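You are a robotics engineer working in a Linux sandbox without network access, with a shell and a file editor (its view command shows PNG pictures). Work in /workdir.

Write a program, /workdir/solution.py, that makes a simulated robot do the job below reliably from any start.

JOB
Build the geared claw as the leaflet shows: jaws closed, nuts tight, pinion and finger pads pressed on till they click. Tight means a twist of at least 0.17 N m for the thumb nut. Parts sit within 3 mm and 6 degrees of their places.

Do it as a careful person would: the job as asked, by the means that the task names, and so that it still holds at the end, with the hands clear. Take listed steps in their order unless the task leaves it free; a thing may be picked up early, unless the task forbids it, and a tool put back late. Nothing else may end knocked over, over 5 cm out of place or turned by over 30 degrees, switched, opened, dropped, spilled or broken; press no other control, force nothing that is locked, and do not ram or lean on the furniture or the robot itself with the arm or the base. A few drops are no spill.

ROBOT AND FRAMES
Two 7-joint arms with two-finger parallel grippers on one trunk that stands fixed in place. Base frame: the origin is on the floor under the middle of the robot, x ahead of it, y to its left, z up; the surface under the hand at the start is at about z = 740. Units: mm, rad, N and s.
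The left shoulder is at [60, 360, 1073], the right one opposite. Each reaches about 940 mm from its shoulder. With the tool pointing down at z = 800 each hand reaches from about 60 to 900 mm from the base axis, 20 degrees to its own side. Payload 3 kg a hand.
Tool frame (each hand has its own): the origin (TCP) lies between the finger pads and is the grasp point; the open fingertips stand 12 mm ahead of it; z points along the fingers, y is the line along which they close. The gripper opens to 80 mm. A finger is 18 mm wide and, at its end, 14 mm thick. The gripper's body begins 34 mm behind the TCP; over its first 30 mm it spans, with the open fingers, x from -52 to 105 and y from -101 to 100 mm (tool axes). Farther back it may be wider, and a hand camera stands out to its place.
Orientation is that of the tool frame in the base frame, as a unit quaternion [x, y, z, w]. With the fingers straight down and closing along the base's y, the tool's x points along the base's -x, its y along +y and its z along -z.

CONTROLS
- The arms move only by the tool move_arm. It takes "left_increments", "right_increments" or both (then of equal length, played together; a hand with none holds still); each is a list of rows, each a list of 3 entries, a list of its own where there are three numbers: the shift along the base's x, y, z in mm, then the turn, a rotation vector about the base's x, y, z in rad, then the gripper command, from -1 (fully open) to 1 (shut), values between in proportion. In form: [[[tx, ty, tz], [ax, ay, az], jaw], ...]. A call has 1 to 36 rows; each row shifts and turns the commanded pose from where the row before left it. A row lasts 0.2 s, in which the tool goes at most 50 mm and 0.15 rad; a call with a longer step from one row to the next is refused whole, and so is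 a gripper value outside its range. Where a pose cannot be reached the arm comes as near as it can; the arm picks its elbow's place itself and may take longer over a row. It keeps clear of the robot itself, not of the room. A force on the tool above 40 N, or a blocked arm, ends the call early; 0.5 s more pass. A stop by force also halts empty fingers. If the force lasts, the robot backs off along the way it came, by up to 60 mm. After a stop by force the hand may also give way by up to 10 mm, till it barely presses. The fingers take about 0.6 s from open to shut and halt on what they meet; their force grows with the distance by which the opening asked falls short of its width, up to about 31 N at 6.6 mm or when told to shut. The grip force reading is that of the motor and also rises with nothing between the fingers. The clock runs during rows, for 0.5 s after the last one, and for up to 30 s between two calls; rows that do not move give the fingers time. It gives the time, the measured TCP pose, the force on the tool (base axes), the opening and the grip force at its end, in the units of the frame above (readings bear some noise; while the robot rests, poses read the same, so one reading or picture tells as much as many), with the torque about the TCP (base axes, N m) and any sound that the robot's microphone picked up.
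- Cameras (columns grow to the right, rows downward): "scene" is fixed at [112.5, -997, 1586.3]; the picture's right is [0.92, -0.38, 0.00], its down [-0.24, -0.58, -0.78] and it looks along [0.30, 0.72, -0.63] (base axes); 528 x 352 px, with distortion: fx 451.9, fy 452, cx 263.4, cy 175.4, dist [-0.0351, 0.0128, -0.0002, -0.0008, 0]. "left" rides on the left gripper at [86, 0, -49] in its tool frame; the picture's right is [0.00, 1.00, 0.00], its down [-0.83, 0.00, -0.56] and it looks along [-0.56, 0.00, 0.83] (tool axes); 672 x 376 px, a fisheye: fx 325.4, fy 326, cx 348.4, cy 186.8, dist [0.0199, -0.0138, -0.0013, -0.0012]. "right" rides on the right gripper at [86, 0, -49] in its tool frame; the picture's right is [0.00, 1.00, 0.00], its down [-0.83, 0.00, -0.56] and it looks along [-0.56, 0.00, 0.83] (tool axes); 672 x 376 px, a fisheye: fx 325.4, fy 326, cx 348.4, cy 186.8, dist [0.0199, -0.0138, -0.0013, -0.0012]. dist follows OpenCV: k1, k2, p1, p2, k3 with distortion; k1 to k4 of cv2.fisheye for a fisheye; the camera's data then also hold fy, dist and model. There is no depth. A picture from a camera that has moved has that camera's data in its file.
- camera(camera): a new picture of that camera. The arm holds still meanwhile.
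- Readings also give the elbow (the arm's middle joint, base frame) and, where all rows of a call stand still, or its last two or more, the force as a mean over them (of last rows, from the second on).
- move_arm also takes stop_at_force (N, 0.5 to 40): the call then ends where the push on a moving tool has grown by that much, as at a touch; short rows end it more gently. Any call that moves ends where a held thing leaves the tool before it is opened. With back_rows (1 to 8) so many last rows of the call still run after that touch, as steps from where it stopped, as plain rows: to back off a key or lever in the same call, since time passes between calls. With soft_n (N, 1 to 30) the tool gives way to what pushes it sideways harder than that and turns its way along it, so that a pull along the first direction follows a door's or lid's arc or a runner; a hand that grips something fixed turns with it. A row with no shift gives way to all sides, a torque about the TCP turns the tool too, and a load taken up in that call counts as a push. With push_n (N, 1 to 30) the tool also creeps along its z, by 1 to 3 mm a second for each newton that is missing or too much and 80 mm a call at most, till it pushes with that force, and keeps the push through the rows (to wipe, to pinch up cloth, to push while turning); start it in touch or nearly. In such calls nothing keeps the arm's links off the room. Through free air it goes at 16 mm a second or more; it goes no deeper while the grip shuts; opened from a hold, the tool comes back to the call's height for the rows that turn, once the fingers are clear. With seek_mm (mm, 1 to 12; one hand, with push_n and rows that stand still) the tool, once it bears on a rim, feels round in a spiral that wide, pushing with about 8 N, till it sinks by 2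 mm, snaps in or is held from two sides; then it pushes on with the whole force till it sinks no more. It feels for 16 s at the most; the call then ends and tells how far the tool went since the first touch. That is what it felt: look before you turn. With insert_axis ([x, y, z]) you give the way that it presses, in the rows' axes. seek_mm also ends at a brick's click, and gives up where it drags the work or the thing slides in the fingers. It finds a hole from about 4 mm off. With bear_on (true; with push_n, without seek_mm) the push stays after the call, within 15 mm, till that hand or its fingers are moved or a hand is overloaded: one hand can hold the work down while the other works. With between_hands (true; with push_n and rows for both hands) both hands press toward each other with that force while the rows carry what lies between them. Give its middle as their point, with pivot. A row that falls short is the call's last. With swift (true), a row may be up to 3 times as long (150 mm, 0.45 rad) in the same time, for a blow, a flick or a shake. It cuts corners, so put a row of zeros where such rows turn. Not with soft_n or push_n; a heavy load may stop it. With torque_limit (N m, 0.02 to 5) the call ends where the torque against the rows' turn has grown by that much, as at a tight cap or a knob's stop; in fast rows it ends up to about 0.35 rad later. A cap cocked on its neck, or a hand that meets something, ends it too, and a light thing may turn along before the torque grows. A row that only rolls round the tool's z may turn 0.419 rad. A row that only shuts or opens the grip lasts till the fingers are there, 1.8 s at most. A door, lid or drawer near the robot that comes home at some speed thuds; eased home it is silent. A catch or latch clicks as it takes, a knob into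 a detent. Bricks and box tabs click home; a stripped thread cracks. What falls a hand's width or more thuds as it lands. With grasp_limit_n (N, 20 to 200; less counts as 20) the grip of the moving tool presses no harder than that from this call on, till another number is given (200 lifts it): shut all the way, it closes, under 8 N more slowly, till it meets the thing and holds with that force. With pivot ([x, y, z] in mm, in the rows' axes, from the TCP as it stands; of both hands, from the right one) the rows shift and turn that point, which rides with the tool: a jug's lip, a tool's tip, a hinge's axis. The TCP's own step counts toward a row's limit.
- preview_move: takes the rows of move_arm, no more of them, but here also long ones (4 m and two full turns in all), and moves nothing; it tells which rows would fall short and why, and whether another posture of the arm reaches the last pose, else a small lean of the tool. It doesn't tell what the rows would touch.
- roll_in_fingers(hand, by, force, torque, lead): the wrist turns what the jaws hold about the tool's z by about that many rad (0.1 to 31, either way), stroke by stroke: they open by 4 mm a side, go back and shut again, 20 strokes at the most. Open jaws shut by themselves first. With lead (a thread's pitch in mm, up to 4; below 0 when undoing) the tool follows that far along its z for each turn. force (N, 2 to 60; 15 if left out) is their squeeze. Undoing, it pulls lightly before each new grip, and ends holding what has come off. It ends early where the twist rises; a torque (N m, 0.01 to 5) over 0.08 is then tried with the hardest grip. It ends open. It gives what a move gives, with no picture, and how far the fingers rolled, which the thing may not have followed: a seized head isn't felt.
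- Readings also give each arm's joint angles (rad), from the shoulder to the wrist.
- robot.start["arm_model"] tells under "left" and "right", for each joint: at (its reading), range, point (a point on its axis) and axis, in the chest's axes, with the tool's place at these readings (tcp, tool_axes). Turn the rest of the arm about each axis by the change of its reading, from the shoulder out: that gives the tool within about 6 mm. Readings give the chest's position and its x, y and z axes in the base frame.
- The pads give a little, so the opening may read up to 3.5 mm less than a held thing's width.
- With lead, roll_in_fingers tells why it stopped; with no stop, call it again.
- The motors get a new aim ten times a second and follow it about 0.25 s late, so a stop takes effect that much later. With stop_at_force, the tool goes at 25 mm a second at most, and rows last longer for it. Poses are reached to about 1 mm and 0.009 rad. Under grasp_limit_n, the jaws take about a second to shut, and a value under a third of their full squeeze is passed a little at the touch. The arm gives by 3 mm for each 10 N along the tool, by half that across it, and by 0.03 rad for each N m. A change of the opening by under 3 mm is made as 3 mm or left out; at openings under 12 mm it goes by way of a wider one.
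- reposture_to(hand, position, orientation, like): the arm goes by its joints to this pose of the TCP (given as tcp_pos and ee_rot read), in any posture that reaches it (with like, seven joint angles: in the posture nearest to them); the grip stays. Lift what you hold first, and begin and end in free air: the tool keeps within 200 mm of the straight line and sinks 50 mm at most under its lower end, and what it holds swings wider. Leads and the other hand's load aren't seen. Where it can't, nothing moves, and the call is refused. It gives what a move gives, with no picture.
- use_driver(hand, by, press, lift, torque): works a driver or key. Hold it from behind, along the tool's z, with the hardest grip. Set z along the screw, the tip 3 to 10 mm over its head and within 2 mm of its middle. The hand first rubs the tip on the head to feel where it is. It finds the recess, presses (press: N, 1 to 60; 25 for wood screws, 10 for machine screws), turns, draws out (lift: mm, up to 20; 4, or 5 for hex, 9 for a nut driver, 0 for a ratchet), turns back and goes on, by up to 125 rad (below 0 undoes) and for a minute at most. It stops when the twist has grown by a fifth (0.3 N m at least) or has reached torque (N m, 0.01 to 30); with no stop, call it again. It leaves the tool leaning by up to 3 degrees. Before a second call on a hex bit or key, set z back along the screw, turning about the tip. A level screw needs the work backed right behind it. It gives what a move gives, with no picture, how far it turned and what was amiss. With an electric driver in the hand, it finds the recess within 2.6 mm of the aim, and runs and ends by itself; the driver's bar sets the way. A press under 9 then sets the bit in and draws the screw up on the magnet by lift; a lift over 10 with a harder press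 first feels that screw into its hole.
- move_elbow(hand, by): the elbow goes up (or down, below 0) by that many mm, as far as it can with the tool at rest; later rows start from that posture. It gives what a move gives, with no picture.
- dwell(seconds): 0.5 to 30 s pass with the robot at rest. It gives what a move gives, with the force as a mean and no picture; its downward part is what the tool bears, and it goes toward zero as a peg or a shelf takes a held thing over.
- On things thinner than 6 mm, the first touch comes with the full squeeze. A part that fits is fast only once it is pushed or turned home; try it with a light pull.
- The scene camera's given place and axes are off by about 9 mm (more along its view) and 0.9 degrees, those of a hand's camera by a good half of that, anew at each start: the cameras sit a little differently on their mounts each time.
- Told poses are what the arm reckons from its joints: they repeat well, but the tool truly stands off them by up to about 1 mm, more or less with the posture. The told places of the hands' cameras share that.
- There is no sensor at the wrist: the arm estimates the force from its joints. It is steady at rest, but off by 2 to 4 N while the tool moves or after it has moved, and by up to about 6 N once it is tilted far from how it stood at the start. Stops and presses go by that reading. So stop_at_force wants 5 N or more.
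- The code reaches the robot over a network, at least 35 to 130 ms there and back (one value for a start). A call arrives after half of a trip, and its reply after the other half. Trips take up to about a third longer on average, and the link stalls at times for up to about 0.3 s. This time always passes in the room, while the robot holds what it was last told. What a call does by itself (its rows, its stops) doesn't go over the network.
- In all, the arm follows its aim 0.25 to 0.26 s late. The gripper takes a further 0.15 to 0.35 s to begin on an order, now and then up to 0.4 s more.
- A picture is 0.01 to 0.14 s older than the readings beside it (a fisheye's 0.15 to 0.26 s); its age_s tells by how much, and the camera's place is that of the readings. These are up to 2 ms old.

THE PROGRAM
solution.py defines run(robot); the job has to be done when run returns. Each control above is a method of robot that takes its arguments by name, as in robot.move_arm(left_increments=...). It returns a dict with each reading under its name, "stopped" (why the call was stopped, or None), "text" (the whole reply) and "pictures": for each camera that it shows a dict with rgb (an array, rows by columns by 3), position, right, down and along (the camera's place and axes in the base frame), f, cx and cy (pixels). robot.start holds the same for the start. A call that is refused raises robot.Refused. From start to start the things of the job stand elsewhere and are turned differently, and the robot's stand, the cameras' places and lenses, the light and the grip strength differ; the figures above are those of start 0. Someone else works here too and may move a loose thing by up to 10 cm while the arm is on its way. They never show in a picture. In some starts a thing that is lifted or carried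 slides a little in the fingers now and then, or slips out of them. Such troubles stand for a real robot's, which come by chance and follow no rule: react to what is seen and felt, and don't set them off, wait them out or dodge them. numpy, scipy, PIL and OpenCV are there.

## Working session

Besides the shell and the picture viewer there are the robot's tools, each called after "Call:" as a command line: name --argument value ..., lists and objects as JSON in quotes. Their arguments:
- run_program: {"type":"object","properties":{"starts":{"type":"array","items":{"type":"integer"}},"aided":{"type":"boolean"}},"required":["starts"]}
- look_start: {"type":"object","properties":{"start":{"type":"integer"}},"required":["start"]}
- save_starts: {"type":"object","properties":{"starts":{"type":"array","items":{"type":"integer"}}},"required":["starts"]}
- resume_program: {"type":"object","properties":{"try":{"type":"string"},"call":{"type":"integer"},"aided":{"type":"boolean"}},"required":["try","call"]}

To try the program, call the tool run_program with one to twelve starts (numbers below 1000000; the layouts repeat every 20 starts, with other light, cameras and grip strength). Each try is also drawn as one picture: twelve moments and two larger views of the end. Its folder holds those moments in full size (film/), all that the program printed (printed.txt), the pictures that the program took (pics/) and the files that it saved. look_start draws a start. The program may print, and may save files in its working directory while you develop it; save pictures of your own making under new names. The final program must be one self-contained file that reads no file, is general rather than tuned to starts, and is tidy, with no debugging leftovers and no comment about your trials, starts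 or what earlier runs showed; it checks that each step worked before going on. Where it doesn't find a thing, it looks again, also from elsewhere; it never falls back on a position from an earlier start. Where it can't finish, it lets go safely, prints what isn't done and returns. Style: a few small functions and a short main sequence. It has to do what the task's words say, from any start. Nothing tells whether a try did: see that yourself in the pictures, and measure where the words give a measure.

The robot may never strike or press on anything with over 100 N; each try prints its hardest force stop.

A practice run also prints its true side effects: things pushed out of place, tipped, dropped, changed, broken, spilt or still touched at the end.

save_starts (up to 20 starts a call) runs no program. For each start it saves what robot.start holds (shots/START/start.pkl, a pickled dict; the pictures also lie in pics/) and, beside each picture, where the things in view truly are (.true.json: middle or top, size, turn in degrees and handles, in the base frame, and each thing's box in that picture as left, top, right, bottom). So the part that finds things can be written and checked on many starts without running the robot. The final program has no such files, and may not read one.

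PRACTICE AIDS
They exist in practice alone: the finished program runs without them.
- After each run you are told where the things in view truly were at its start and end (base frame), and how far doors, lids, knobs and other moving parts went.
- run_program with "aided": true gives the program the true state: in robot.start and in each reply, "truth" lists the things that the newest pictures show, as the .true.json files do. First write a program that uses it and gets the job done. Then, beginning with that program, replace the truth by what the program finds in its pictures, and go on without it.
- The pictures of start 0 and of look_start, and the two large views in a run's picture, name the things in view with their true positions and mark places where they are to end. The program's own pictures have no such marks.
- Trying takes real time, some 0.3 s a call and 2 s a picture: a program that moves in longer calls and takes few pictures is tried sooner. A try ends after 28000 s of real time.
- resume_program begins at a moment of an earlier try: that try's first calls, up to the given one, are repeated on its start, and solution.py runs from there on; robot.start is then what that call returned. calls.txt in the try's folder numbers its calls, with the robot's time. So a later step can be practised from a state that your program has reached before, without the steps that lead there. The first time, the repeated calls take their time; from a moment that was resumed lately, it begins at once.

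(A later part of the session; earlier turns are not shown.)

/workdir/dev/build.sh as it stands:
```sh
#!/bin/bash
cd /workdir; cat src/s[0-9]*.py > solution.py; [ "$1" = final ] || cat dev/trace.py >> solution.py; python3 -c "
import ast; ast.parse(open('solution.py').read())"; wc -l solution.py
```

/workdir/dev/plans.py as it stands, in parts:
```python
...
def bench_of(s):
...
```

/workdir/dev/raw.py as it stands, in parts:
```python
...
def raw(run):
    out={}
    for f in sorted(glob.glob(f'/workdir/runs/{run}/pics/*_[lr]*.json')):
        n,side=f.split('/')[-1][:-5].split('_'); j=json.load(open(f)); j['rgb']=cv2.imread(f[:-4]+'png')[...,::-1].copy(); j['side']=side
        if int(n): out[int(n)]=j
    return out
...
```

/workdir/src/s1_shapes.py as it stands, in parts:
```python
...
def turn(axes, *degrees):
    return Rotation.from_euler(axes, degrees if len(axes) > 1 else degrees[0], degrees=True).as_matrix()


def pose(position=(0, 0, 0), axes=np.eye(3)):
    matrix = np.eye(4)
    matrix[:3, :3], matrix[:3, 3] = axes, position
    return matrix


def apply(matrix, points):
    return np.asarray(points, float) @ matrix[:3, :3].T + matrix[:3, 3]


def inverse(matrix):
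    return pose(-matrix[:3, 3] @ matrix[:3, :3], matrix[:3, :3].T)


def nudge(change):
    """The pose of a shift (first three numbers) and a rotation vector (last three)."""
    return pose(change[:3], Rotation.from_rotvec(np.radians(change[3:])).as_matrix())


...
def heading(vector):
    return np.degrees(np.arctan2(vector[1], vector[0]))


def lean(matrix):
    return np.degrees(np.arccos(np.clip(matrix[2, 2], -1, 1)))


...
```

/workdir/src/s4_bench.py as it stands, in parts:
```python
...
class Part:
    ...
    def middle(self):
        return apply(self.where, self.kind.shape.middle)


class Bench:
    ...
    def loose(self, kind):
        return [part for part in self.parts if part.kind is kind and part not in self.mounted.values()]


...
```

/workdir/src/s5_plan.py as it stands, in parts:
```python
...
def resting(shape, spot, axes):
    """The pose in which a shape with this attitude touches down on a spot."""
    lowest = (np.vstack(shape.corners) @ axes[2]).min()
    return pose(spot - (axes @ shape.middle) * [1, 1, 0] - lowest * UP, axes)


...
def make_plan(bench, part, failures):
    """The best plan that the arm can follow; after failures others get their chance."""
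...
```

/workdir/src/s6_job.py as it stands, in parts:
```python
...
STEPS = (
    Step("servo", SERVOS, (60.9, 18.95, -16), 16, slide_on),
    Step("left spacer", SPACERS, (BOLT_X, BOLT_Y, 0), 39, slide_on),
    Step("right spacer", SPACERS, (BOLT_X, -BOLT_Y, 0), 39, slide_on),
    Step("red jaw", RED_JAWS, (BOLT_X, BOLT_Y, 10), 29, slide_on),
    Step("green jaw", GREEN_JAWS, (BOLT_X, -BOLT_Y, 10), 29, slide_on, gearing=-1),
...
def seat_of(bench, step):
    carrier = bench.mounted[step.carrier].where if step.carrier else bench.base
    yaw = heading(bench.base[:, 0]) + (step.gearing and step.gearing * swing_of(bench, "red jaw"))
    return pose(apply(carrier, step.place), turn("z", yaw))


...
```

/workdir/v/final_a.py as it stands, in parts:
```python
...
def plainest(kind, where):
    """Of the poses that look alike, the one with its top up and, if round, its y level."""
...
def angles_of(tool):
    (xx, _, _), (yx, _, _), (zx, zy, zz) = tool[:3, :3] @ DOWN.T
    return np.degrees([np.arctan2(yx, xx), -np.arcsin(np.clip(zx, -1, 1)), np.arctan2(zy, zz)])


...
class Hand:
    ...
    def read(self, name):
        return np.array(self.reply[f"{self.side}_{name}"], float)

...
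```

```bash
cd /workdir && cat > dev/noisy.py <<'E'
src=open('/workdir/dev/plans.py').read().split("if __name__")[0]; exec(src)
_rp=rescue_plans; USED=[]
def rescue_plans(*a):
    for p in _rp(*a): USED.append(1); yield p
for seed in map(int,sys.argv[1:]):
  for s in range(20):
    rng=np.random.default_rng(seed*100+s)
    b=bench_of(s); o=''; t0=time.time()
    b.leaflet=pose(rng.uniform(-1,1,3)*[4,8,0])@b.leaflet; b.leaflet[:3,:3]=turn('z',rng.uniform(-1.5,1.5))@b.leaflet[:3,:3]
    for p in b.parts:
        c=pose(p.middle); w=rng.uniform(-1,1,6)*[1.2,1.2,1.5,0,0,0]
        if 7<lean(p.where)<173: w[3:]=rng.uniform(-4,4,3)
        p.where=c@nudge(w)@inverse(c)@p.where
    for step in STEPS:
        seat=seat_of(b,step)
        if not b.loose(step.kind): o+=' ?'; b.parts.append(Part(step.kind,seat)); b.mounted[step.name]=b.parts[-1]; continue
        part=min(b.loose(step.kind), key=lambda part: np.linalg.norm(part.middle - seat[:3, 3])); oo=''
        for k in range(5):
            USED.clear()
            try: part.seat=seat; p=make_plan(b,part,k//3)
            except Trouble: oo+='FAIL'; break
            b.busy=p.hand; g=min((apply(inverse(p.hold),gr[0]) for gr in part.kind.grips),key=np.linalg.norm)
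            oo+=p.hand.side[0].upper() if p.seats else f"{'RESCUE'*bool(USED)}{p.hand.side[0]}(l{lean(part.where):.0f},t{angles_of(part.where@p.hold)[1]:.0f},x{g[0]:.0f},z{g[2]:.0f}>l{lean(p.target):.0f})"
            part.where=p.target
            if p.seats: break
            if lean(p.target)<56: part.where=plainest(part.kind,resting(part.kind.shape,np.r_[part.middle[:2],754],turn('z',heading(p.target[:,0]))))
        else: oo+='ENDLESS'
        if len(oo)>1: o+=' '+step.kind.name[:3]+':'+oo
        part.where=seat; b.mounted[step.name]=part
    print(seed,s,o,round(time.time()-t0),flush=True)
E
(OMP_NUM_THREADS=1 python3 dev/noisy.py 1 2 3 > /tmp/n1.txt 2>&1 &) ; OMP_NUM_THREADS=1 timeout 570 python3 dev/noisy.py 4 > /tmp/n2.txt 2>&1; cat /tmp/n2.txt; grep -c . /tmp/n1.txt; grep -E "FAIL|RESCUE|ENDLESS|Error" /tmp/n1.txt
```

```text
4 0  ser:l(l0,t-0,x0,z4>l0)L 12
4 1  10
4 2  thu:r(l56,t-4,x4,z6>l30)R 12
4 3  ser:l(l0,t10,x1,z-3>l0)L thu:l(l91,t46,x0,z8>l12)L thu:r(l45,t-4,x-4,z8>l0)R 10
4 4  ser:l(l0,t-0,x-0,z-3>l0)L thu:r(l180,t-35,x4,z12>l96)r(l96,t-31,x-0,z6>l30)R 16
4 5  fin:r(l0,t5,x-4,z10>l0)R 9
4 6  ser:r(l0,t-0,x-0,z-3>l0)R 8
4 7  8
4 8  thu:l(l41,t-11,x-4,z6>l0)L 8
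4 9  thu:l(l87,t-13,x0,z6>l90)r(l90,t45,x0,z6>l20)R 10
4 10  thu:r(l180,t-10,x-4,z12>l180)l(l180,t50,x-8,z10>l96)l(l96,t51,x0,z6>l20)L 19
4 11  spa:l(l90,t-0,x0,z8>l40)L 8
4 12  thu:l(l89,t49,x-0,z8>l6)R 9
4 13  ser:l(l0,t-0,x0,z4>l0)L 8
4 14  spa:r(l60,t20,x8,z6>l12)R thu:r(l180,t-5,x0,z10>l180)l(l180,t50,x-8,z10>l96)l(l96,t51,x0,z6>l20)L 17
4 15  6
4 16  9
4 17  7
4 18  thu:r(l63,t-2,x-8,z6>l10)R 8
4 19  thu:r(l90,t50,x-0,z8>l6)R 7
19
```

Call:
run_program --starts '[114,118,119,130,132,131,100,105]'

```text
start 114: the program ran to its end; ended at 1652 s after 529 calls; force stops 1, the hardest at 40 N; side effects: none; picture: runs/022_start114/film.png
truly, at the start (base frame, mm): micro servo middle [401.0, 125.0, 770.0], turned -170.0 degrees; bridge plate middle [355.0, -240.0, 765.0], turned -90.0 degrees; red jaw middle [496.0, 170.0, 771.0], turned -90.0 degrees; nylon spacer middle [405.0, 181.0, 759.0], turned -142.0 degrees; green jaw middle [496.0, -210.0, 771.0], turned -90.0 degrees; nylon spacer middle [292.0, 298.0, 752.0], turned 149.0 degrees; white pinion middle [511.0, -115.0, 764.0], turned -98.0 degrees; thumb nut middle [629.0, -170.0, 746.0], turned 112.0 degrees; finger pad middle [396.0, 92.0, 761.0], turned -134.0 degrees; thumb nut middle [313.0, -86.0, 760.0], turned -79.0 degrees; finger pad middle [504.0, 74.0, 761.0], turned 125.0 degrees; geared claw leaflet middle [765.0, -74.0, 873.0], turned -94.0 degrees; claw base middle [470.0, -20.0, 786.0], turned -90.0 degrees; claw project board middle [440.0, -20.0, 751.0], turned -90.0 degrees; purple t-shirt middle [918.0, -350.0, 1085.0], its own corners (two of the hem, then the upper outer ends) [[969.0, -361.0, 1052.0], [963.0, -324.0, 1051.0], [891.0, -291.0, 1051.0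], [924.0, -461.0, 1057.0]], the middle of its top edge [870.0, -363.0, 1051.0], 17% lying open
truly, at the end (base frame, mm): micro servo middle [531.0, 0.0, 778.0], turned -89.0 degrees; bridge plate middle [488.0, -19.0, 801.0], turned -90.0 degrees; red jaw middle [455.0, 5.0, 798.0], turned -90.0 degrees; green jaw middle [455.0, -42.0, 798.0], turned -91.0 degrees; white pinion middle [531.0, 5.0, 798.0], turned -149.0 degrees; thumb nut middle [489.0, -43.0, 811.0], turned -18.0 degrees; finger pad middle [403.0, -10.0, 805.0], turned -134.0 degrees; thumb nut middle [489.0, 5.0, 811.0], turned -71.0 degrees; finger pad middle [403.0, -27.0, 805.0], turned 97.0 degrees
right thumb nut: it has slipped out of the fingers
right thumb nut: it has slipped out of the fingers
right thumb nut: the thumb nut has moved
The claw is built.

start 118: the program ran to its end; ended at 1125 s after 347 calls; force stops 0; side effects: none; picture: runs/022_start118/film.png
truly, at the start (base frame, mm): micro servo middle [536.0, 155.0, 770.0], turned -156.0 degrees; bridge plate middle [405.0, -190.0, 765.0], turned -90.0 degrees; red jaw middle [546.0, 220.0, 771.0], turned -90.0 degrees; nylon spacer middle [624.0, 275.0, 759.0], turned 126.0 degrees; green jaw middle [546.0, -160.0, 771.0], turned -90.0 degrees; nylon spacer middle [402.0, 150.0, 759.0], turned 154.0 degrees; white pinion middle [590.0, -80.0, 764.0], turned -90.0 degrees; thumb nut middle [321.0, 162.0, 751.0], turned 64.0 degrees; finger pad middle [488.0, 141.0, 761.0], turned 165.0 degrees; thumb nut middle [339.0, -234.0, 760.0], turned -20.0 degrees; finger pad middle [631.0, 96.0, 761.0], turned -3.0 degrees; claw base middle [520.0, 30.0, 786.0], turned -90.0 degrees; claw project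 board middle [490.0, 30.0, 751.0], turned -90.0 degrees; geared claw leaflet middle [828.0, 44.0, 873.0], turned -78.0 degrees; orange t-shirt middle [962.0, 451.0, 1085.0], its own corners (two of the hem, then the upper outer ends) [[935.0, 493.0, 1051.0], [972.0, 454.0, 1051.0], [938.0, 342.0, 1051.0], [928.0, 420.0, 1051.0]], the middle of its top edge [947.0, 429.0, 1120.0], 16% lying open
truly, at the end (base frame, mm): micro servo middle [582.0, 49.0, 778.0], turned -90.0 degrees; bridge plate middle [539.0, 29.0, 801.0], turned -90.0 degrees; red jaw middle [506.0, 54.0, 798.0], turned -90.0 degrees; green jaw middle [505.0, 6.0, 798.0], turned -91.0 degrees; white pinion middle [582.0, 54.0, 798.0], turned -152.0 degrees; thumb nut middle [539.0, 53.0, 811.0], turned -179.0 degrees; finger pad middle [454.0, 39.0, 805.0], turned 164.0 degrees; thumb nut middle [539.0, 5.0, 811.0], turned 15.0 degrees; finger pad middle [453.0, 21.0, 805.0], turned -94.0 degrees
The claw is built.

start 119: the program ran to its end; ended at 1488 s after 388 calls; force stops 0; side effects: none; picture: runs/022_start119/film.png
truly, at the start (base frame, mm): micro servo middle [509.0, 79.0, 770.0], turned -153.0 degrees; bridge plate middle [355.0, -240.0, 765.0], turned -90.0 degrees; red jaw middle [496.0, 170.0, 771.0], turned -90.0 degrees; nylon spacer middle [265.0, 192.0, 745.0], turned 1.0 degrees; green jaw middle [496.0, -210.0, 771.0], turned -90.0 degrees; nylon spacer middle [334.0, 240.0, 759.0], turned -12.0 degrees; white pinion middle [497.0, -111.0, 764.0], turned -89.0 degrees; thumb nut middle [266.0, 38.0, 752.0], turned -104.0 degrees; finger pad middle [582.0, 110.0, 761.0], turned -63.0 degrees; thumb nut middle [289.0, -109.0, 760.0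], turned 129.0 degrees; finger pad middle [450.0, 115.0, 761.0], turned 131.0 degrees; geared claw leaflet middle [755.0, -64.0, 873.0], turned -80.0 degrees; orange t-shirt middle [912.0, 401.0, 1085.0], its own corners (two of the hem, then the upper outer ends) [[885.0, 443.0, 1051.0], [922.0, 404.0, 1051.0], [888.0, 292.0, 1051.0], [878.0, 370.0, 1051.0]], the middle of its top edge [897.0, 379.0, 1120.0], 16% lying open; purple t-shirt middle [918.0, -350.0, 1085.0], its own corners (two of the hem, then the upper outer ends) [[969.0, -361.0, 1052.0], [963.0, -324.0, 1051.0], [891.0, -291.0, 1051.0], [924.0, -461.0, 1057.0]], the middle of its top edge [870.0, -363.0, 1051.0], 17% lying open; claw base middle [470.0, -20.0, 786.0], turned -90.0 degrees; claw project board middle [440.0, -20.0, 751.0], turned -90.0 degrees
truly, at the end (base frame, mm): micro servo middle [531.0, -2.0, 778.0], turned -90.0 degrees; bridge plate middle [488.0, -21.0, 801.0], turned -90.0 degrees; red jaw middle [455.0, 2.0, 798.0], turned -89.0 degrees; green jaw middle [455.0, -45.0, 798.0], turned -89.0 degrees; white pinion middle [531.0, 3.0, 798.0], turned -151.0 degrees; thumb nut middle [488.0, 3.0, 811.0], turned 135.0 degrees; finger pad middle [403.0, -31.0, 805.0], turned -123.0 degrees; thumb nut middle [488.0, -45.0, 811.0], turned 132.0 degrees; finger pad middle [403.0, -14.0, 805.0], turned 127.0 degrees
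right thumb nut: it does not get tight
The claw is built.

start 130: the program ran to its end; ended at 1234 s after 406 calls; force stops 0; side effects: none; picture: runs/022_start130/film.png
truly, at the start (base frame, mm): micro servo middle [617.0, 65.0, 770.0], turned -143.0 degrees; bridge plate middle [405.0, -290.0, 765.0], turned -90.0 degrees; red jaw middle [546.0, 120.0, 771.0], turned -90.0 degrees; nylon spacer middle [343.0, 16.0, 759.0], turned 14.0 degrees; green jaw middle [546.0, -260.0, 771.0], turned -90.0 degrees; nylon spacer middle [346.0, 57.0, 759.0], turned 67.0 degrees; white pinion middle [376.0, -109.0, 764.0], turned 89.0 degrees; thumb nut middle [316.0, -334.0, 746.0], turned 44.0 degrees; finger pad middle [633.0, -103.0, 761.0], turned 77.0 degrees; thumb nut middle [678.0, -162.0, 746.0], turned -162.0 degrees; finger pad middle [440.0, 45.0, 761.0], turned 90.0 degrees; claw base middle [520.0, -70.0, 786.0], turned -90.0 degrees; claw project board middle [490.0, -70.0, 751.0], turned -90.0 degrees; geared claw leaflet middle [789.0, -101.0, 873.0], turned -87.0 degrees; purple t-shirt middle [968.0, -400.0, 1085.0], its own corners (two of the hem, then the upper outer ends) [[1019.0, -411.0, 1052.0], [1013.0, -374.0, 1051.0], [941.0, -341.0, 1051.0], [974.0, -512.0, 1057.0]], the middle of its top edge [919.0, -413.0, 1051.0], 17% lying open
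truly, at the end (base frame, mm): micro servo middle [441.0, 174.0, 778.0], turned -88.0 degrees; bridge plate middle [404.0, -290.0, 765.0], turned -90.0 degrees; red jaw middle [545.0, 121.0, 771.0], turned -90.0 degrees; nylon spacer middle [540.0, -94.0, 770.0], turned -6.0 degrees; green jaw middle [545.0, -259.0, 771.0], turned -90.0 degrees; nylon spacer middle [538.0, -93.0, 759.0], turned 33.0 degrees; white pinion middle [375.0, -109.0, 764.0], turned 90.0 degrees; thumb nut middle [316.0, -334.0, 746.0], turned 44.0 degrees; finger pad middle [632.0, -102.0, 761.0], turned 77.0 degrees; thumb nut middle [678.0, -162.0, 746.0], turned -162.0 degrees; finger pad middle [438.0, 45.0, 761.0], turned 90.0 degrees
right spacer: it stays 15 mm above its seat
right spacer: it does not sit right
right spacer: it does not sit right
right spacer: the spacer is not where it was
right spacer: the spacer is not where it was
right spacer: the spacer is not where it was
right spacer: the spacer is not where it was
right spacer: the spacer is not where it was
Not finished: the right spacer could not be fitted. Not fitted: right spacer, red jaw, green jaw, bridge, left thumb nut, right thumb nut, pinion, red finger pad, green finger pad.

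start 132: the program ran to its end; ended at 1129 s after 352 calls; force stops 0; side effects: none; picture: runs/022_start132/film.png
truly, at the start (base frame, mm): micro servo middle [562.0, 46.0, 770.0], turned 58.0 degrees; bridge plate middle [405.0, -290.0, 765.0], turned -90.0 degrees; red jaw middle [546.0, 120.0, 771.0], turned -90.0 degrees; nylon spacer middle [458.0, 168.0, 759.0], turned 65.0 degrees; green jaw middle [546.0, -260.0, 771.0], turned -90.0 degrees; nylon spacer middle [538.0, 231.0, 759.0], turned 171.0 degrees; white pinion middle [378.0, -94.0, 764.0], turned 101.0 degrees; thumb nut middle [317.0, -292.0, 752.0], turned -89.0 degrees; finger pad middle [510.0, 45.0, 761.0], turned 90.0 degrees; thumb nut middle [594.0, -323.0, 760.0], turned -85.0 degrees; finger pad middle [619.0, 65.0, 761.0], turned -101.0 degrees; geared claw leaflet middle [801.0, -124.0, 873.0], turned -96.0 degrees; claw base middle [520.0, -70.0, 786.0], turned -90.0 degrees; claw project board middle [490.0, -70.0, 751.0], turned -90.0 degrees; purple t-shirt middle [968.0, -400.0, 1085.0], its own corners (two of the hem, then the upper outer ends) [[1019.0, -411.0, 1052.0], [1013.0, -374.0, 1051.0], [941.0, -341.0, 1051.0], [974.0, -511.0, 1057.0]], the middle of its top edge [920.0, -413.0, 1051.0], 17% lying open
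truly, at the end (base frame, mm): bridge plate middle [540.0, -70.0, 801.0], turned -90.0 degrees; red jaw middle [507.0, -47.0, 798.0], turned -90.0 degrees; green jaw middle [506.0, -95.0, 798.0], turned -90.0 degrees; white pinion middle [583.0, -46.0, 798.0], turned 89.0 degrees; thumb nut middle [540.0, -94.0, 811.0], turned 74.0 degrees; finger pad middle [454.0, -62.0, 805.0], turned 90.0 degrees; thumb nut middle [540.0, -46.0, 811.0], turned -78.0 degrees; finger pad middle [454.0, -80.0, 805.0], turned -99.0 degrees
The claw is built.

start 131: the program ran to its end; ended at 1172 s after 369 calls; force stops 0; side effects: none; picture: runs/022_start131/film.png
truly, at the start (base frame, mm): micro servo middle [670.0, 17.0, 770.0], turned 175.0 degrees; bridge plate middle [455.0, -290.0, 765.0], turned -90.0 degrees; red jaw middle [596.0, 120.0, 771.0], turned -90.0 degrees; nylon spacer middle [716.0, 147.0, 750.0], turned -85.0 degrees; green jaw middle [596.0, -260.0, 771.0], turned -90.0 degrees; nylon spacer middle [507.0, 214.0, 759.0], turned -145.0 degrees; white pinion middle [640.0, -180.0, 764.0], turned -90.0 degrees; thumb nut middle [498.0, -249.0, 760.0], turned 46.0 degrees; finger pad middle [681.0, -104.0, 761.0], turned 139.0 degrees; thumb nut middle [417.0, -88.0, 760.0], turned -152.0 degrees; finger pad middle [520.0, 49.0, 761.0], turned -156.0 degrees; claw base middle [570.0, -70.0, 786.0], turned -90.0 degrees; claw project board middle [540.0, -70.0, 751.0], turned -90.0 degrees; orange t-shirt middle [1012.0, 352.0, 1085.0], its own corners (two of the hem, then the upper outer ends) [[985.0, 393.0, 1051.0], [1022.0, 354.0, 1051.0], [988.0, 242.0, 1051.0], [978.0, 320.0, 1051.0]], the middle of its top edge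 [997.0, 329.0, 1120.0], 16% lying open
truly, at the end (base frame, mm): bridge plate middle [589.0, -70.0, 801.0], turned -91.0 degrees; red jaw middle [555.0, -46.0, 798.0], turned -90.0 degrees; green jaw middle [555.0, -94.0, 798.0], turned -91.0 degrees; nylon spacer middle [589.0, -95.0, 783.0], turned -146.0 degrees; white pinion middle [632.0, -46.0, 798.0], turned -121.0 degrees; thumb nut middle [589.0, -94.0, 811.0], turned 80.0 degrees; finger pad middle [503.0, -78.0, 805.0], turned 48.0 degrees; thumb nut middle [589.0, -46.0, 811.0], turned 158.0 degrees; finger pad middle [503.0, -61.0, 805.0], turned -155.0 degrees
left thumb nut: the thumb nut has moved
The claw is built.

start 100: the program ran to its end; ended at 1150 s after 343 calls; force stops 0; side effects: none; picture: runs/022_start100/film.png
truly, at the start (base frame, mm): micro servo middle [508.0, 9.0, 770.0], turned 103.0 degrees; bridge plate middle [355.0, -340.0, 765.0], turned -90.0 degrees; red jaw middle [496.0, 70.0, 771.0], turned -90.0 degrees; nylon spacer middle [305.0, 36.0, 759.0], turned -141.0 degrees; green jaw middle [496.0, -310.0, 771.0], turned -90.0 degrees; nylon spacer middle [354.0, 170.0, 759.0], turned -56.0 degrees; white pinion middle [540.0, -230.0, 764.0], turned -90.0 degrees; thumb nut middle [264.0, -208.0, 746.0], turned 109.0 degrees; finger pad middle [429.0, 17.0, 761.0], turned -142.0 degrees; thumb nut middle [311.0, -100.0, 760.0], turned 11.0 degrees; finger pad middle [390.0, -5.0, 761.0], turned 90.0 degrees; claw base middle [470.0, -120.0, 786.0], turned -90.0 degrees; orange t-shirt middle [912.0, 301.0, 1085.0], its own corners (two of the hem, then the upper outer ends) [[885.0, 343.0, 1051.0], [922.0, 304.0, 1051.0], [888.0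, 192.0, 1051.0], [878.0, 270.0, 1051.0]], the middle of its top edge [897.0, 279.0, 1120.0], 16% lying open; claw project board middle [440.0, -120.0, 751.0], turned -90.0 degrees; geared claw leaflet middle [775.0, -108.0, 873.0], turned -73.0 degrees
truly, at the end (base frame, mm): micro servo middle [532.0, -101.0, 778.0], turned -90.0 degrees; bridge plate middle [489.0, -121.0, 801.0], turned -89.0 degrees; red jaw middle [456.0, -97.0, 798.0], turned -89.0 degrees; green jaw middle [456.0, -145.0, 798.0], turned -90.0 degrees; white pinion middle [532.0, -96.0, 798.0], turned -151.0 degrees; thumb nut middle [490.0, -144.0, 811.0], turned 115.0 degrees; finger pad middle [404.0, -130.0, 805.0], turned -112.0 degrees; thumb nut middle [489.0, -96.0, 811.0], turned 13.0 degrees; finger pad middle [404.0, -112.0, 805.0], turned 121.0 degrees
The claw is built.

start 105: the program ran to its end; ended at 1280 s after 354 calls; force stops 0; side effects: none; picture: runs/022_start105/film.png
truly, at the start (base frame, mm): micro servo middle [740.0, 90.0, 770.0], turned -90.0 degrees; bridge plate middle [555.0, -240.0, 765.0], turned -90.0 degrees; red jaw middle [696.0, 170.0, 771.0], turned -90.0 degrees; nylon spacer middle [457.0, 19.0, 745.0], turned -56.0 degrees; green jaw middle [696.0, -210.0, 771.0], turned -90.0 degrees; nylon spacer middle [457.0, -46.0, 745.0], turned -96.0 degrees; white pinion middle [699.0, -121.0, 764.0], turned 128.0 degrees; thumb nut middle [482.0, -107.0, 760.0], turned -48.0 degrees; finger pad middle [777.0, -6.0, 761.0], turned 80.0 degrees; thumb nut middle [502.0, -163.0, 760.0], turned 69.0 degrees; finger pad middle [703.0, 95.0, 761.0], turned 71.0 degrees; claw base middle [670.0, -20.0, 786.0], turned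 -90.0 degrees; claw project board middle [640.0, -20.0, 751.0], turned -90.0 degrees
truly, at the end (base frame, mm): bridge plate middle [688.0, -20.0, 801.0], turned -90.0 degrees; red jaw middle [655.0, 4.0, 798.0], turned -90.0 degrees; green jaw middle [655.0, -43.0, 798.0], turned -90.0 degrees; white pinion middle [731.0, 5.0, 798.0], turned -117.0 degrees; thumb nut middle [689.0, 4.0, 811.0], turned -76.0 degrees; finger pad middle [603.0, -28.0, 805.0], turned 9.0 degrees; thumb nut middle [689.0, -44.0, 811.0], turned 41.0 degrees; finger pad middle [603.0, -11.0, 805.0], turned 102.0 degrees
The claw is built.
```

```bash
cd /workdir; grep -c . /tmp/n1.txt; grep -E "FAIL|RESCUE|ENDLESS|Error" /tmp/n1.txt; grep -E "x-?8" /tmp/n1.txt
```

```text
60
1 4  ser:l(l0,t-0,x-0,z-3>l0)L thu:r(l180,t50,x-8,z10>l96)r(l96,t51,x0,z6>l20)R 16
1 10  thu:r(l180,t-10,x0,z10>l180)l(l180,t50,x-8,z10>l96)l(l96,t51,x0,z6>l20)L 16
1 14  spa:r(l60,t20,x8,z8>l6)R thu:r(l180,t-0,x0,z10>l180)l(l180,t50,x-8,z10>l96)l(l96,t51,x0,z6>l20)L 16
2 3  ser:l(l0,t5,x1,z-1>l0)L thu:l(l92,t37,x0,z8>l20)L thu:r(l44,t1,x-8,z6>l0)R 8
2 10  thu:r(l180,t-10,x0,z12>l180)l(l180,t50,x-8,z10>l96)l(l96,t51,x0,z6>l20)L 15
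2 14  spa:r(l56,t21,x-0,z12>l6)R thu:r(l180,t-5,x0,z10>l180)l(l180,t50,x-8,z10>l96)l(l96,t51,x0,z6>l20)L 64
2 18  thu:r(l61,t-1,x-8,z4>l10)R 34
3 3  ser:l(l0,t10,x1,z-3>l0)L thu:l(l93,t-28,x0,z8>l20)L thu:l(l40,t10,x8,z6>l0)L 9
3 4  ser:l(l0,t-0,x-0,z-3>l0)L thu:l(l180,t50,x-8,z10>l96)l(l96,t51,x0,z6>l20)R 19
3 10  thu:r(l180,t-10,x0,z10>l180)l(l180,t50,x-8,z10>l96)l(l96,t51,x0,z6>l20)L 20
3 14  spa:r(l55,t20,x8,z6>l12)R thu:r(l180,t-0,x0,z10>l180)l(l180,t50,x-8,z10>l96)l(l96,t51,x0,z6>l20)L 30
3 18  thu:r(l59,t7,x-8,z6>l15)R 17
```

View /workdir/runs/022_start130/film.png

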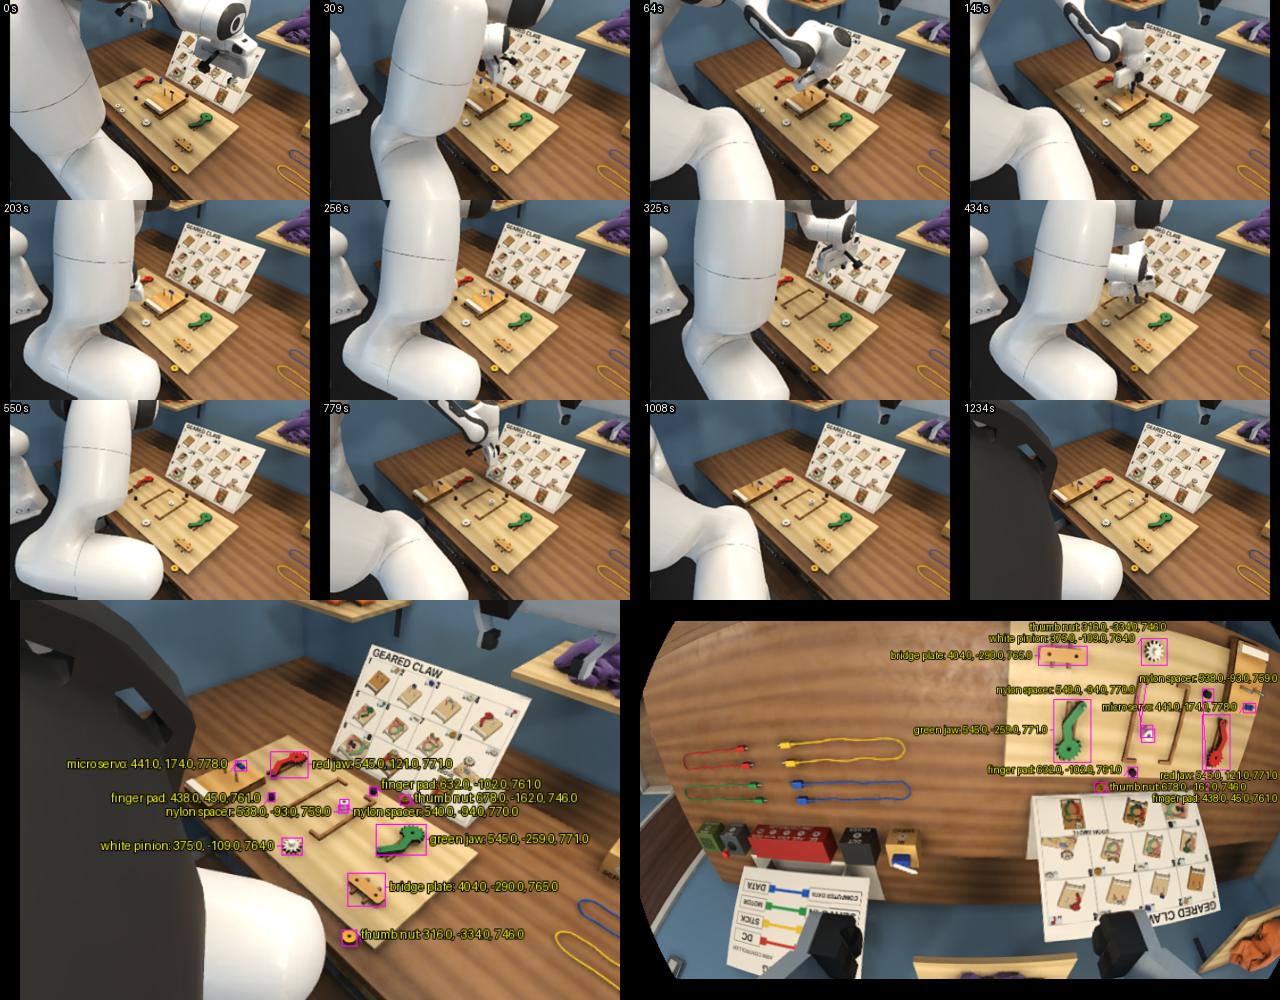

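```bash
cd /workdir && cat > dev/pics.py <<'E'
exec(open('/workdir/dev/raw.py').read())
P=raw(sys.argv[1]); lo,hi=int(sys.argv[2]),int(sys.argv[3]); zmax=float(sys.argv[4]) if len(sys.argv)>4 else 2000
ns=[n for n in sorted(P) if lo<=n<=hi and P[n]['position'][2]<zmax]
print([(n,P[n]['side'][0],int(P[n]['position'][2])) for n in sorted(P) if lo-20<=n<=hi+40])
sheet([cv2.resize(P[n]['rgb'],(420,235)) for n in ns],4,'/workdir/v/a.png',[f"{n}{P[n]['side'][0]} {np.round(P[n]['position']).astype(int)}" for n in ns])
E
python3 dev/pics.py 022_start130 48 135; awk '{printf "%s:%s:%s ", $1,int($2),substr($4,1,4)}' runs/022_start130/calls.txt | tr ' ' '\n' | awk -F: '$1>42&&$1<125' | tr '\n' ' '
```

```text
[(28, 'r', 1078), (32, 'l', 956), (34, 'l', 976), (37, 'l', 966), (39, 'l', 895), (42, 'l', 935), (44, 'l', 984), (47, 'l', 1026), (49, 'l', 1068), (52, 'l', 1068), (55, 'l', 914), (57, 'l', 914), (61, 'l', 864), (68, 'l', 869), (79, 'l', 913), (81, 'l', 914), (85, 'r', 913), (87, 'r', 914), (91, 'r', 849), (97, 'r', 892), (107, 'r', 914), (109, 'r', 914), (112, 'r', 913), (114, 'r', 915), (117, 'r', 848), (124, 'r', 891), (149, 'r', 956), (152, 'r', 987), (154, 'r', 1027), (156, 'r', 1069), (158, 'r', 1069), (162, 'l', 955), (164, 'l', 984), (166, 'l', 1026), (168, 'l', 1069), (170, 'l', 1068), (175, 'l', 914)]
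43:123:came 44:128:move 45:128:came 46:129:prev 47:135:move 48:135:came 49:136:move 50:138:move 51:140:move 52:142:move 53:145:move 54:145:came 55:147:move 56:148:move 57:149:move 58:167:move 59:169:move 60:171:move 61:172:move 62:177:move 63:177:came 64:181:move 65:181:came 66:186:move 67:190:move 68:190:came 69:195:move 70:195:came 71:196:prev 72:202:move 73:202:came 74:204:move 75:206:move 76:208:move 77:210:move 78:213:move 79:213:came 80:215:move 81:217:move 82:218:move 83:227:move 84:228:move 85:230:move 86:233:move 87:233:came 88:237:move 89:237:came 90:242:move 91:243:came 92:247:move 93:247:came 94:249:prev 95:254:move 96:254:came 97:256:move 98:258:move 99:260:move 100:262:move 101:265:move 102:265:came 103:266:move 104:269:move 105:270:move 106:276:move 107:282:move 108:288:move 109:290:move 110:294:move 111:296:move 112:297:move 113:300:move 114:301:move 115:303:move 116:306:move 117:308:move 118:309:move 119:310:move 120:312:move 121:314:move 122:315:move 123:320:move 124:320:came 
```

View /workdir/v/a.png

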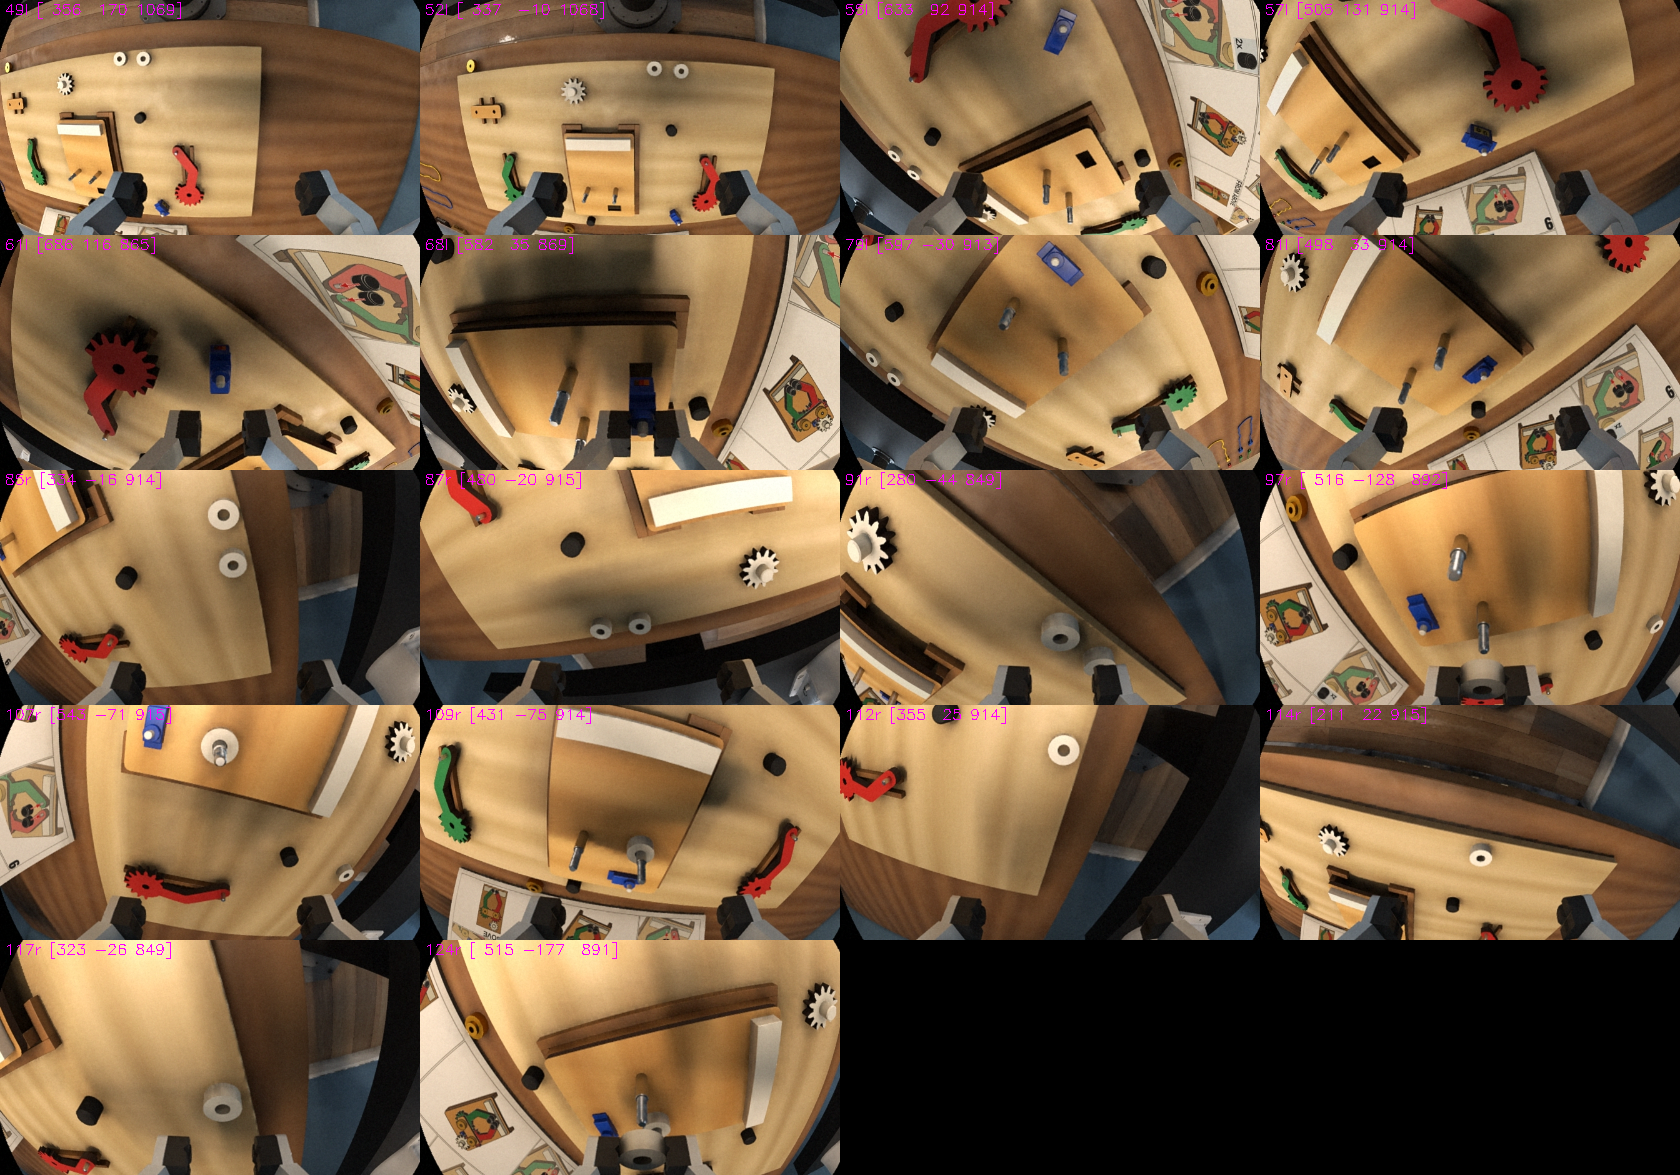

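```bash
cd /workdir && cp solution.py v/final_b.py && dev/build.sh && cat dev/tr.sh
```

```text
1647 solution.py
#!/bin/bash
# compact trace: tr.sh run_start [from] [to]
sed -E 's/(left|right) joints allow a turn about the tool.s z of: \[[^]]*\]//; s/(\| )?stops so far: [0-9]+//; s/the force on the tool changed by as much as was asked; the commanded.*/FORCE/; s/ \((left|right) hand\)//; s/ cpu[0-9]$//; s/[ |]+$//; s/stop_at_force/saf/; s/move_arm //; s/, /,/g; s/  +/ /g' /workdir/runs/$1/trace.txt | grep -vE '#[0-9]+ [lr] \{\} \[[^]]*\] F \[[^]]*\] w [0-9.]+$' | grep -vE "\{'saf': 7\} \[[^]]*\] F \[[^]]*\] w [0-9.]+$" | awk -v a=${2:-0} -v b=${3:-99999} '{t=substr($1,2)+0; if(t>=a&&t<=b)print}' | cut -c1-${W:-250}
```

Call:
run_program --starts '[130,114,119]' --aided true

```text
start 130: the program ran to its end; ended at 1299 s after 397 calls; force stops 0; side effects: none; picture: runs/023_start130/film.png
truly, at the start (base frame, mm): micro servo middle [617.0, 65.0, 770.0], turned -143.0 degrees; bridge plate middle [405.0, -290.0, 765.0], turned -90.0 degrees; red jaw middle [546.0, 120.0, 771.0], turned -90.0 degrees; nylon spacer middle [343.0, 16.0, 759.0], turned 14.0 degrees; green jaw middle [546.0, -260.0, 771.0], turned -90.0 degrees; nylon spacer middle [346.0, 57.0, 759.0], turned 67.0 degrees; white pinion middle [376.0, -109.0, 764.0], turned 89.0 degrees; thumb nut middle [316.0, -334.0, 746.0], turned 44.0 degrees; finger pad middle [633.0, -103.0, 761.0], turned 77.0 degrees; thumb nut middle [678.0, -162.0, 746.0], turned -162.0 degrees; finger pad middle [440.0, 45.0, 761.0], turned 90.0 degrees; claw base middle [520.0, -70.0, 786.0], turned -90.0 degrees; claw project board middle [490.0, -70.0, 751.0], turned -90.0 degrees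; geared claw leaflet middle [789.0, -101.0, 873.0], turned -87.0 degrees; purple t-shirt middle [968.0, -400.0, 1085.0], its own corners (two of the hem, then the upper outer ends) [[1019.0, -411.0, 1052.0], [1013.0, -374.0, 1051.0], [941.0, -341.0, 1051.0], [974.0, -512.0, 1057.0]], the middle of its top edge [919.0, -413.0, 1051.0], 17% lying open
truly, at the end (base frame, mm): bridge plate middle [539.0, -70.0, 801.0], turned -91.0 degrees; red jaw middle [506.0, -47.0, 798.0], turned -90.0 degrees; green jaw middle [505.0, -94.0, 798.0], turned -90.0 degrees; nylon spacer middle [539.0, -94.0, 783.0], turned 66.0 degrees; white pinion middle [581.0, -47.0, 798.0], turned 177.0 degrees; thumb nut middle [539.0, -94.0, 811.0], turned -129.0 degrees; finger pad middle [453.0, -79.0, 805.0], turned 166.0 degrees; thumb nut middle [540.0, -46.0, 811.0], turned -113.0 degrees; finger pad middle [454.0, -62.0, 805.0], turned 119.0 degrees
The claw is built.

start 114: the program ran to its end; ended at 1644 s after 512 calls; force stops 0; side effects: none; picture: runs/023_start114/film.png
truly, at the start (base frame, mm): micro servo middle [401.0, 125.0, 770.0], turned -170.0 degrees; bridge plate middle [355.0, -240.0, 765.0], turned -90.0 degrees; red jaw middle [496.0, 170.0, 771.0], turned -90.0 degrees; nylon spacer middle [405.0, 181.0, 759.0], turned -142.0 degrees; green jaw middle [496.0, -210.0, 771.0], turned -90.0 degrees; nylon spacer middle [292.0, 298.0, 752.0], turned 149.0 degrees; white pinion middle [511.0, -115.0, 764.0], turned -98.0 degrees; thumb nut middle [629.0, -170.0, 746.0], turned 112.0 degrees; finger pad middle [396.0, 92.0, 761.0], turned -134.0 degrees; thumb nut middle [313.0, -86.0, 760.0], turned -79.0 degrees; finger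 pad middle [504.0, 74.0, 761.0], turned 125.0 degrees; geared claw leaflet middle [765.0, -74.0, 873.0], turned -94.0 degrees; claw base middle [470.0, -20.0, 786.0], turned -90.0 degrees; claw project board middle [440.0, -20.0, 751.0], turned -90.0 degrees; purple t-shirt middle [918.0, -350.0, 1085.0], its own corners (two of the hem, then the upper outer ends) [[969.0, -361.0, 1052.0], [963.0, -324.0, 1051.0], [891.0, -291.0, 1051.0], [924.0, -461.0, 1057.0]], the middle of its top edge [870.0, -363.0, 1051.0], 17% lying open
truly, at the end (base frame, mm): micro servo middle [531.0, 0.0, 778.0], turned -90.0 degrees; bridge plate middle [488.0, -19.0, 801.0], turned -90.0 degrees; red jaw middle [455.0, 5.0, 798.0], turned -90.0 degrees; green jaw middle [455.0, -43.0, 798.0], turned -91.0 degrees; white pinion middle [531.0, 5.0, 798.0], turned -119.0 degrees; thumb nut middle [488.0, -43.0, 811.0], turned 148.0 degrees; finger pad middle [402.0, -9.0, 805.0], turned -136.0 degrees; thumb nut middle [488.0, 5.0, 811.0], turned -69.0 degrees; finger pad middle [403.0, -27.0, 805.0], turned 98.0 degrees
right thumb nut: it has slipped out of the fingers
green finger pad: it has slid too far in the fingers
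The claw is built.

start 119: the program ran to its end; ended at 1463 s after 442 calls; force stops 0; side effects: none; picture: runs/023_start119/film.png
truly, at the start (base frame, mm): micro servo middle [509.0, 79.0, 770.0], turned -153.0 degrees; bridge plate middle [355.0, -240.0, 765.0], turned -90.0 degrees; red jaw middle [496.0, 170.0, 771.0], turned -90.0 degrees; nylon spacer middle [265.0, 192.0, 745.0], turned 1.0 degrees; green jaw middle [496.0, -210.0, 771.0], turned -90.0 degrees; nylon spacer middle [334.0, 240.0, 759.0], turned -12.0 degrees; white pinion middle [497.0, -111.0, 764.0], turned -89.0 degrees; thumb nut middle [266.0, 38.0, 752.0], turned -104.0 degrees; finger pad middle [582.0, 110.0, 761.0], turned -63.0 degrees; thumb nut middle [289.0, -109.0, 760.0], turned 129.0 degrees; finger pad middle [450.0, 115.0, 761.0], turned 131.0 degrees; geared claw leaflet middle [755.0, -64.0, 873.0], turned -80.0 degrees; orange t-shirt middle [912.0, 401.0, 1085.0], its own corners (two of the hem, then the upper outer ends) [[885.0, 443.0, 1051.0], [922.0, 404.0, 1051.0], [888.0, 292.0, 1051.0], [878.0, 370.0, 1051.0]], the middle of its top edge [897.0, 379.0, 1120.0], 16% lying open; purple t-shirt middle [918.0, -350.0, 1085.0], its own corners (two of the hem, then the upper outer ends) [[969.0, -361.0, 1052.0], [963.0, -324.0, 1051.0], [891.0, -291.0, 1051.0], [924.0, -461.0, 1057.0]], the middle of its top edge [870.0, -363.0, 1051.0], 17% lying open; claw base middle [470.0, -20.0, 786.0], turned -90.0 degrees; claw project board middle [440.0, -20.0, 751.0], turned -90.0 degrees
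truly, at the end (base frame, mm): micro servo middle [530.0, -1.0, 778.0], turned -90.0 degrees; bridge plate middle [488.0, -21.0, 801.0], turned -90.0 degrees; red jaw middle [454.0, 3.0, 798.0], turned -90.0 degrees; green jaw middle [455.0, -45.0, 798.0], turned -90.0 degrees; white pinion middle [530.0, 4.0, 798.0], turned -120.0 degrees; thumb nut middle [488.0, 3.0, 811.0], turned 179.0 degrees; finger pad middle [403.0, -30.0, 805.0], turned -124.0 degrees; thumb nut middle [488.0, -45.0, 811.0], turned 133.0 degrees; finger pad middle [402.0, -12.0, 805.0], turned 158.0 degrees
green jaw: it has caught and turned in the fingers
pinion: the pinion has moved
The claw is built.
```

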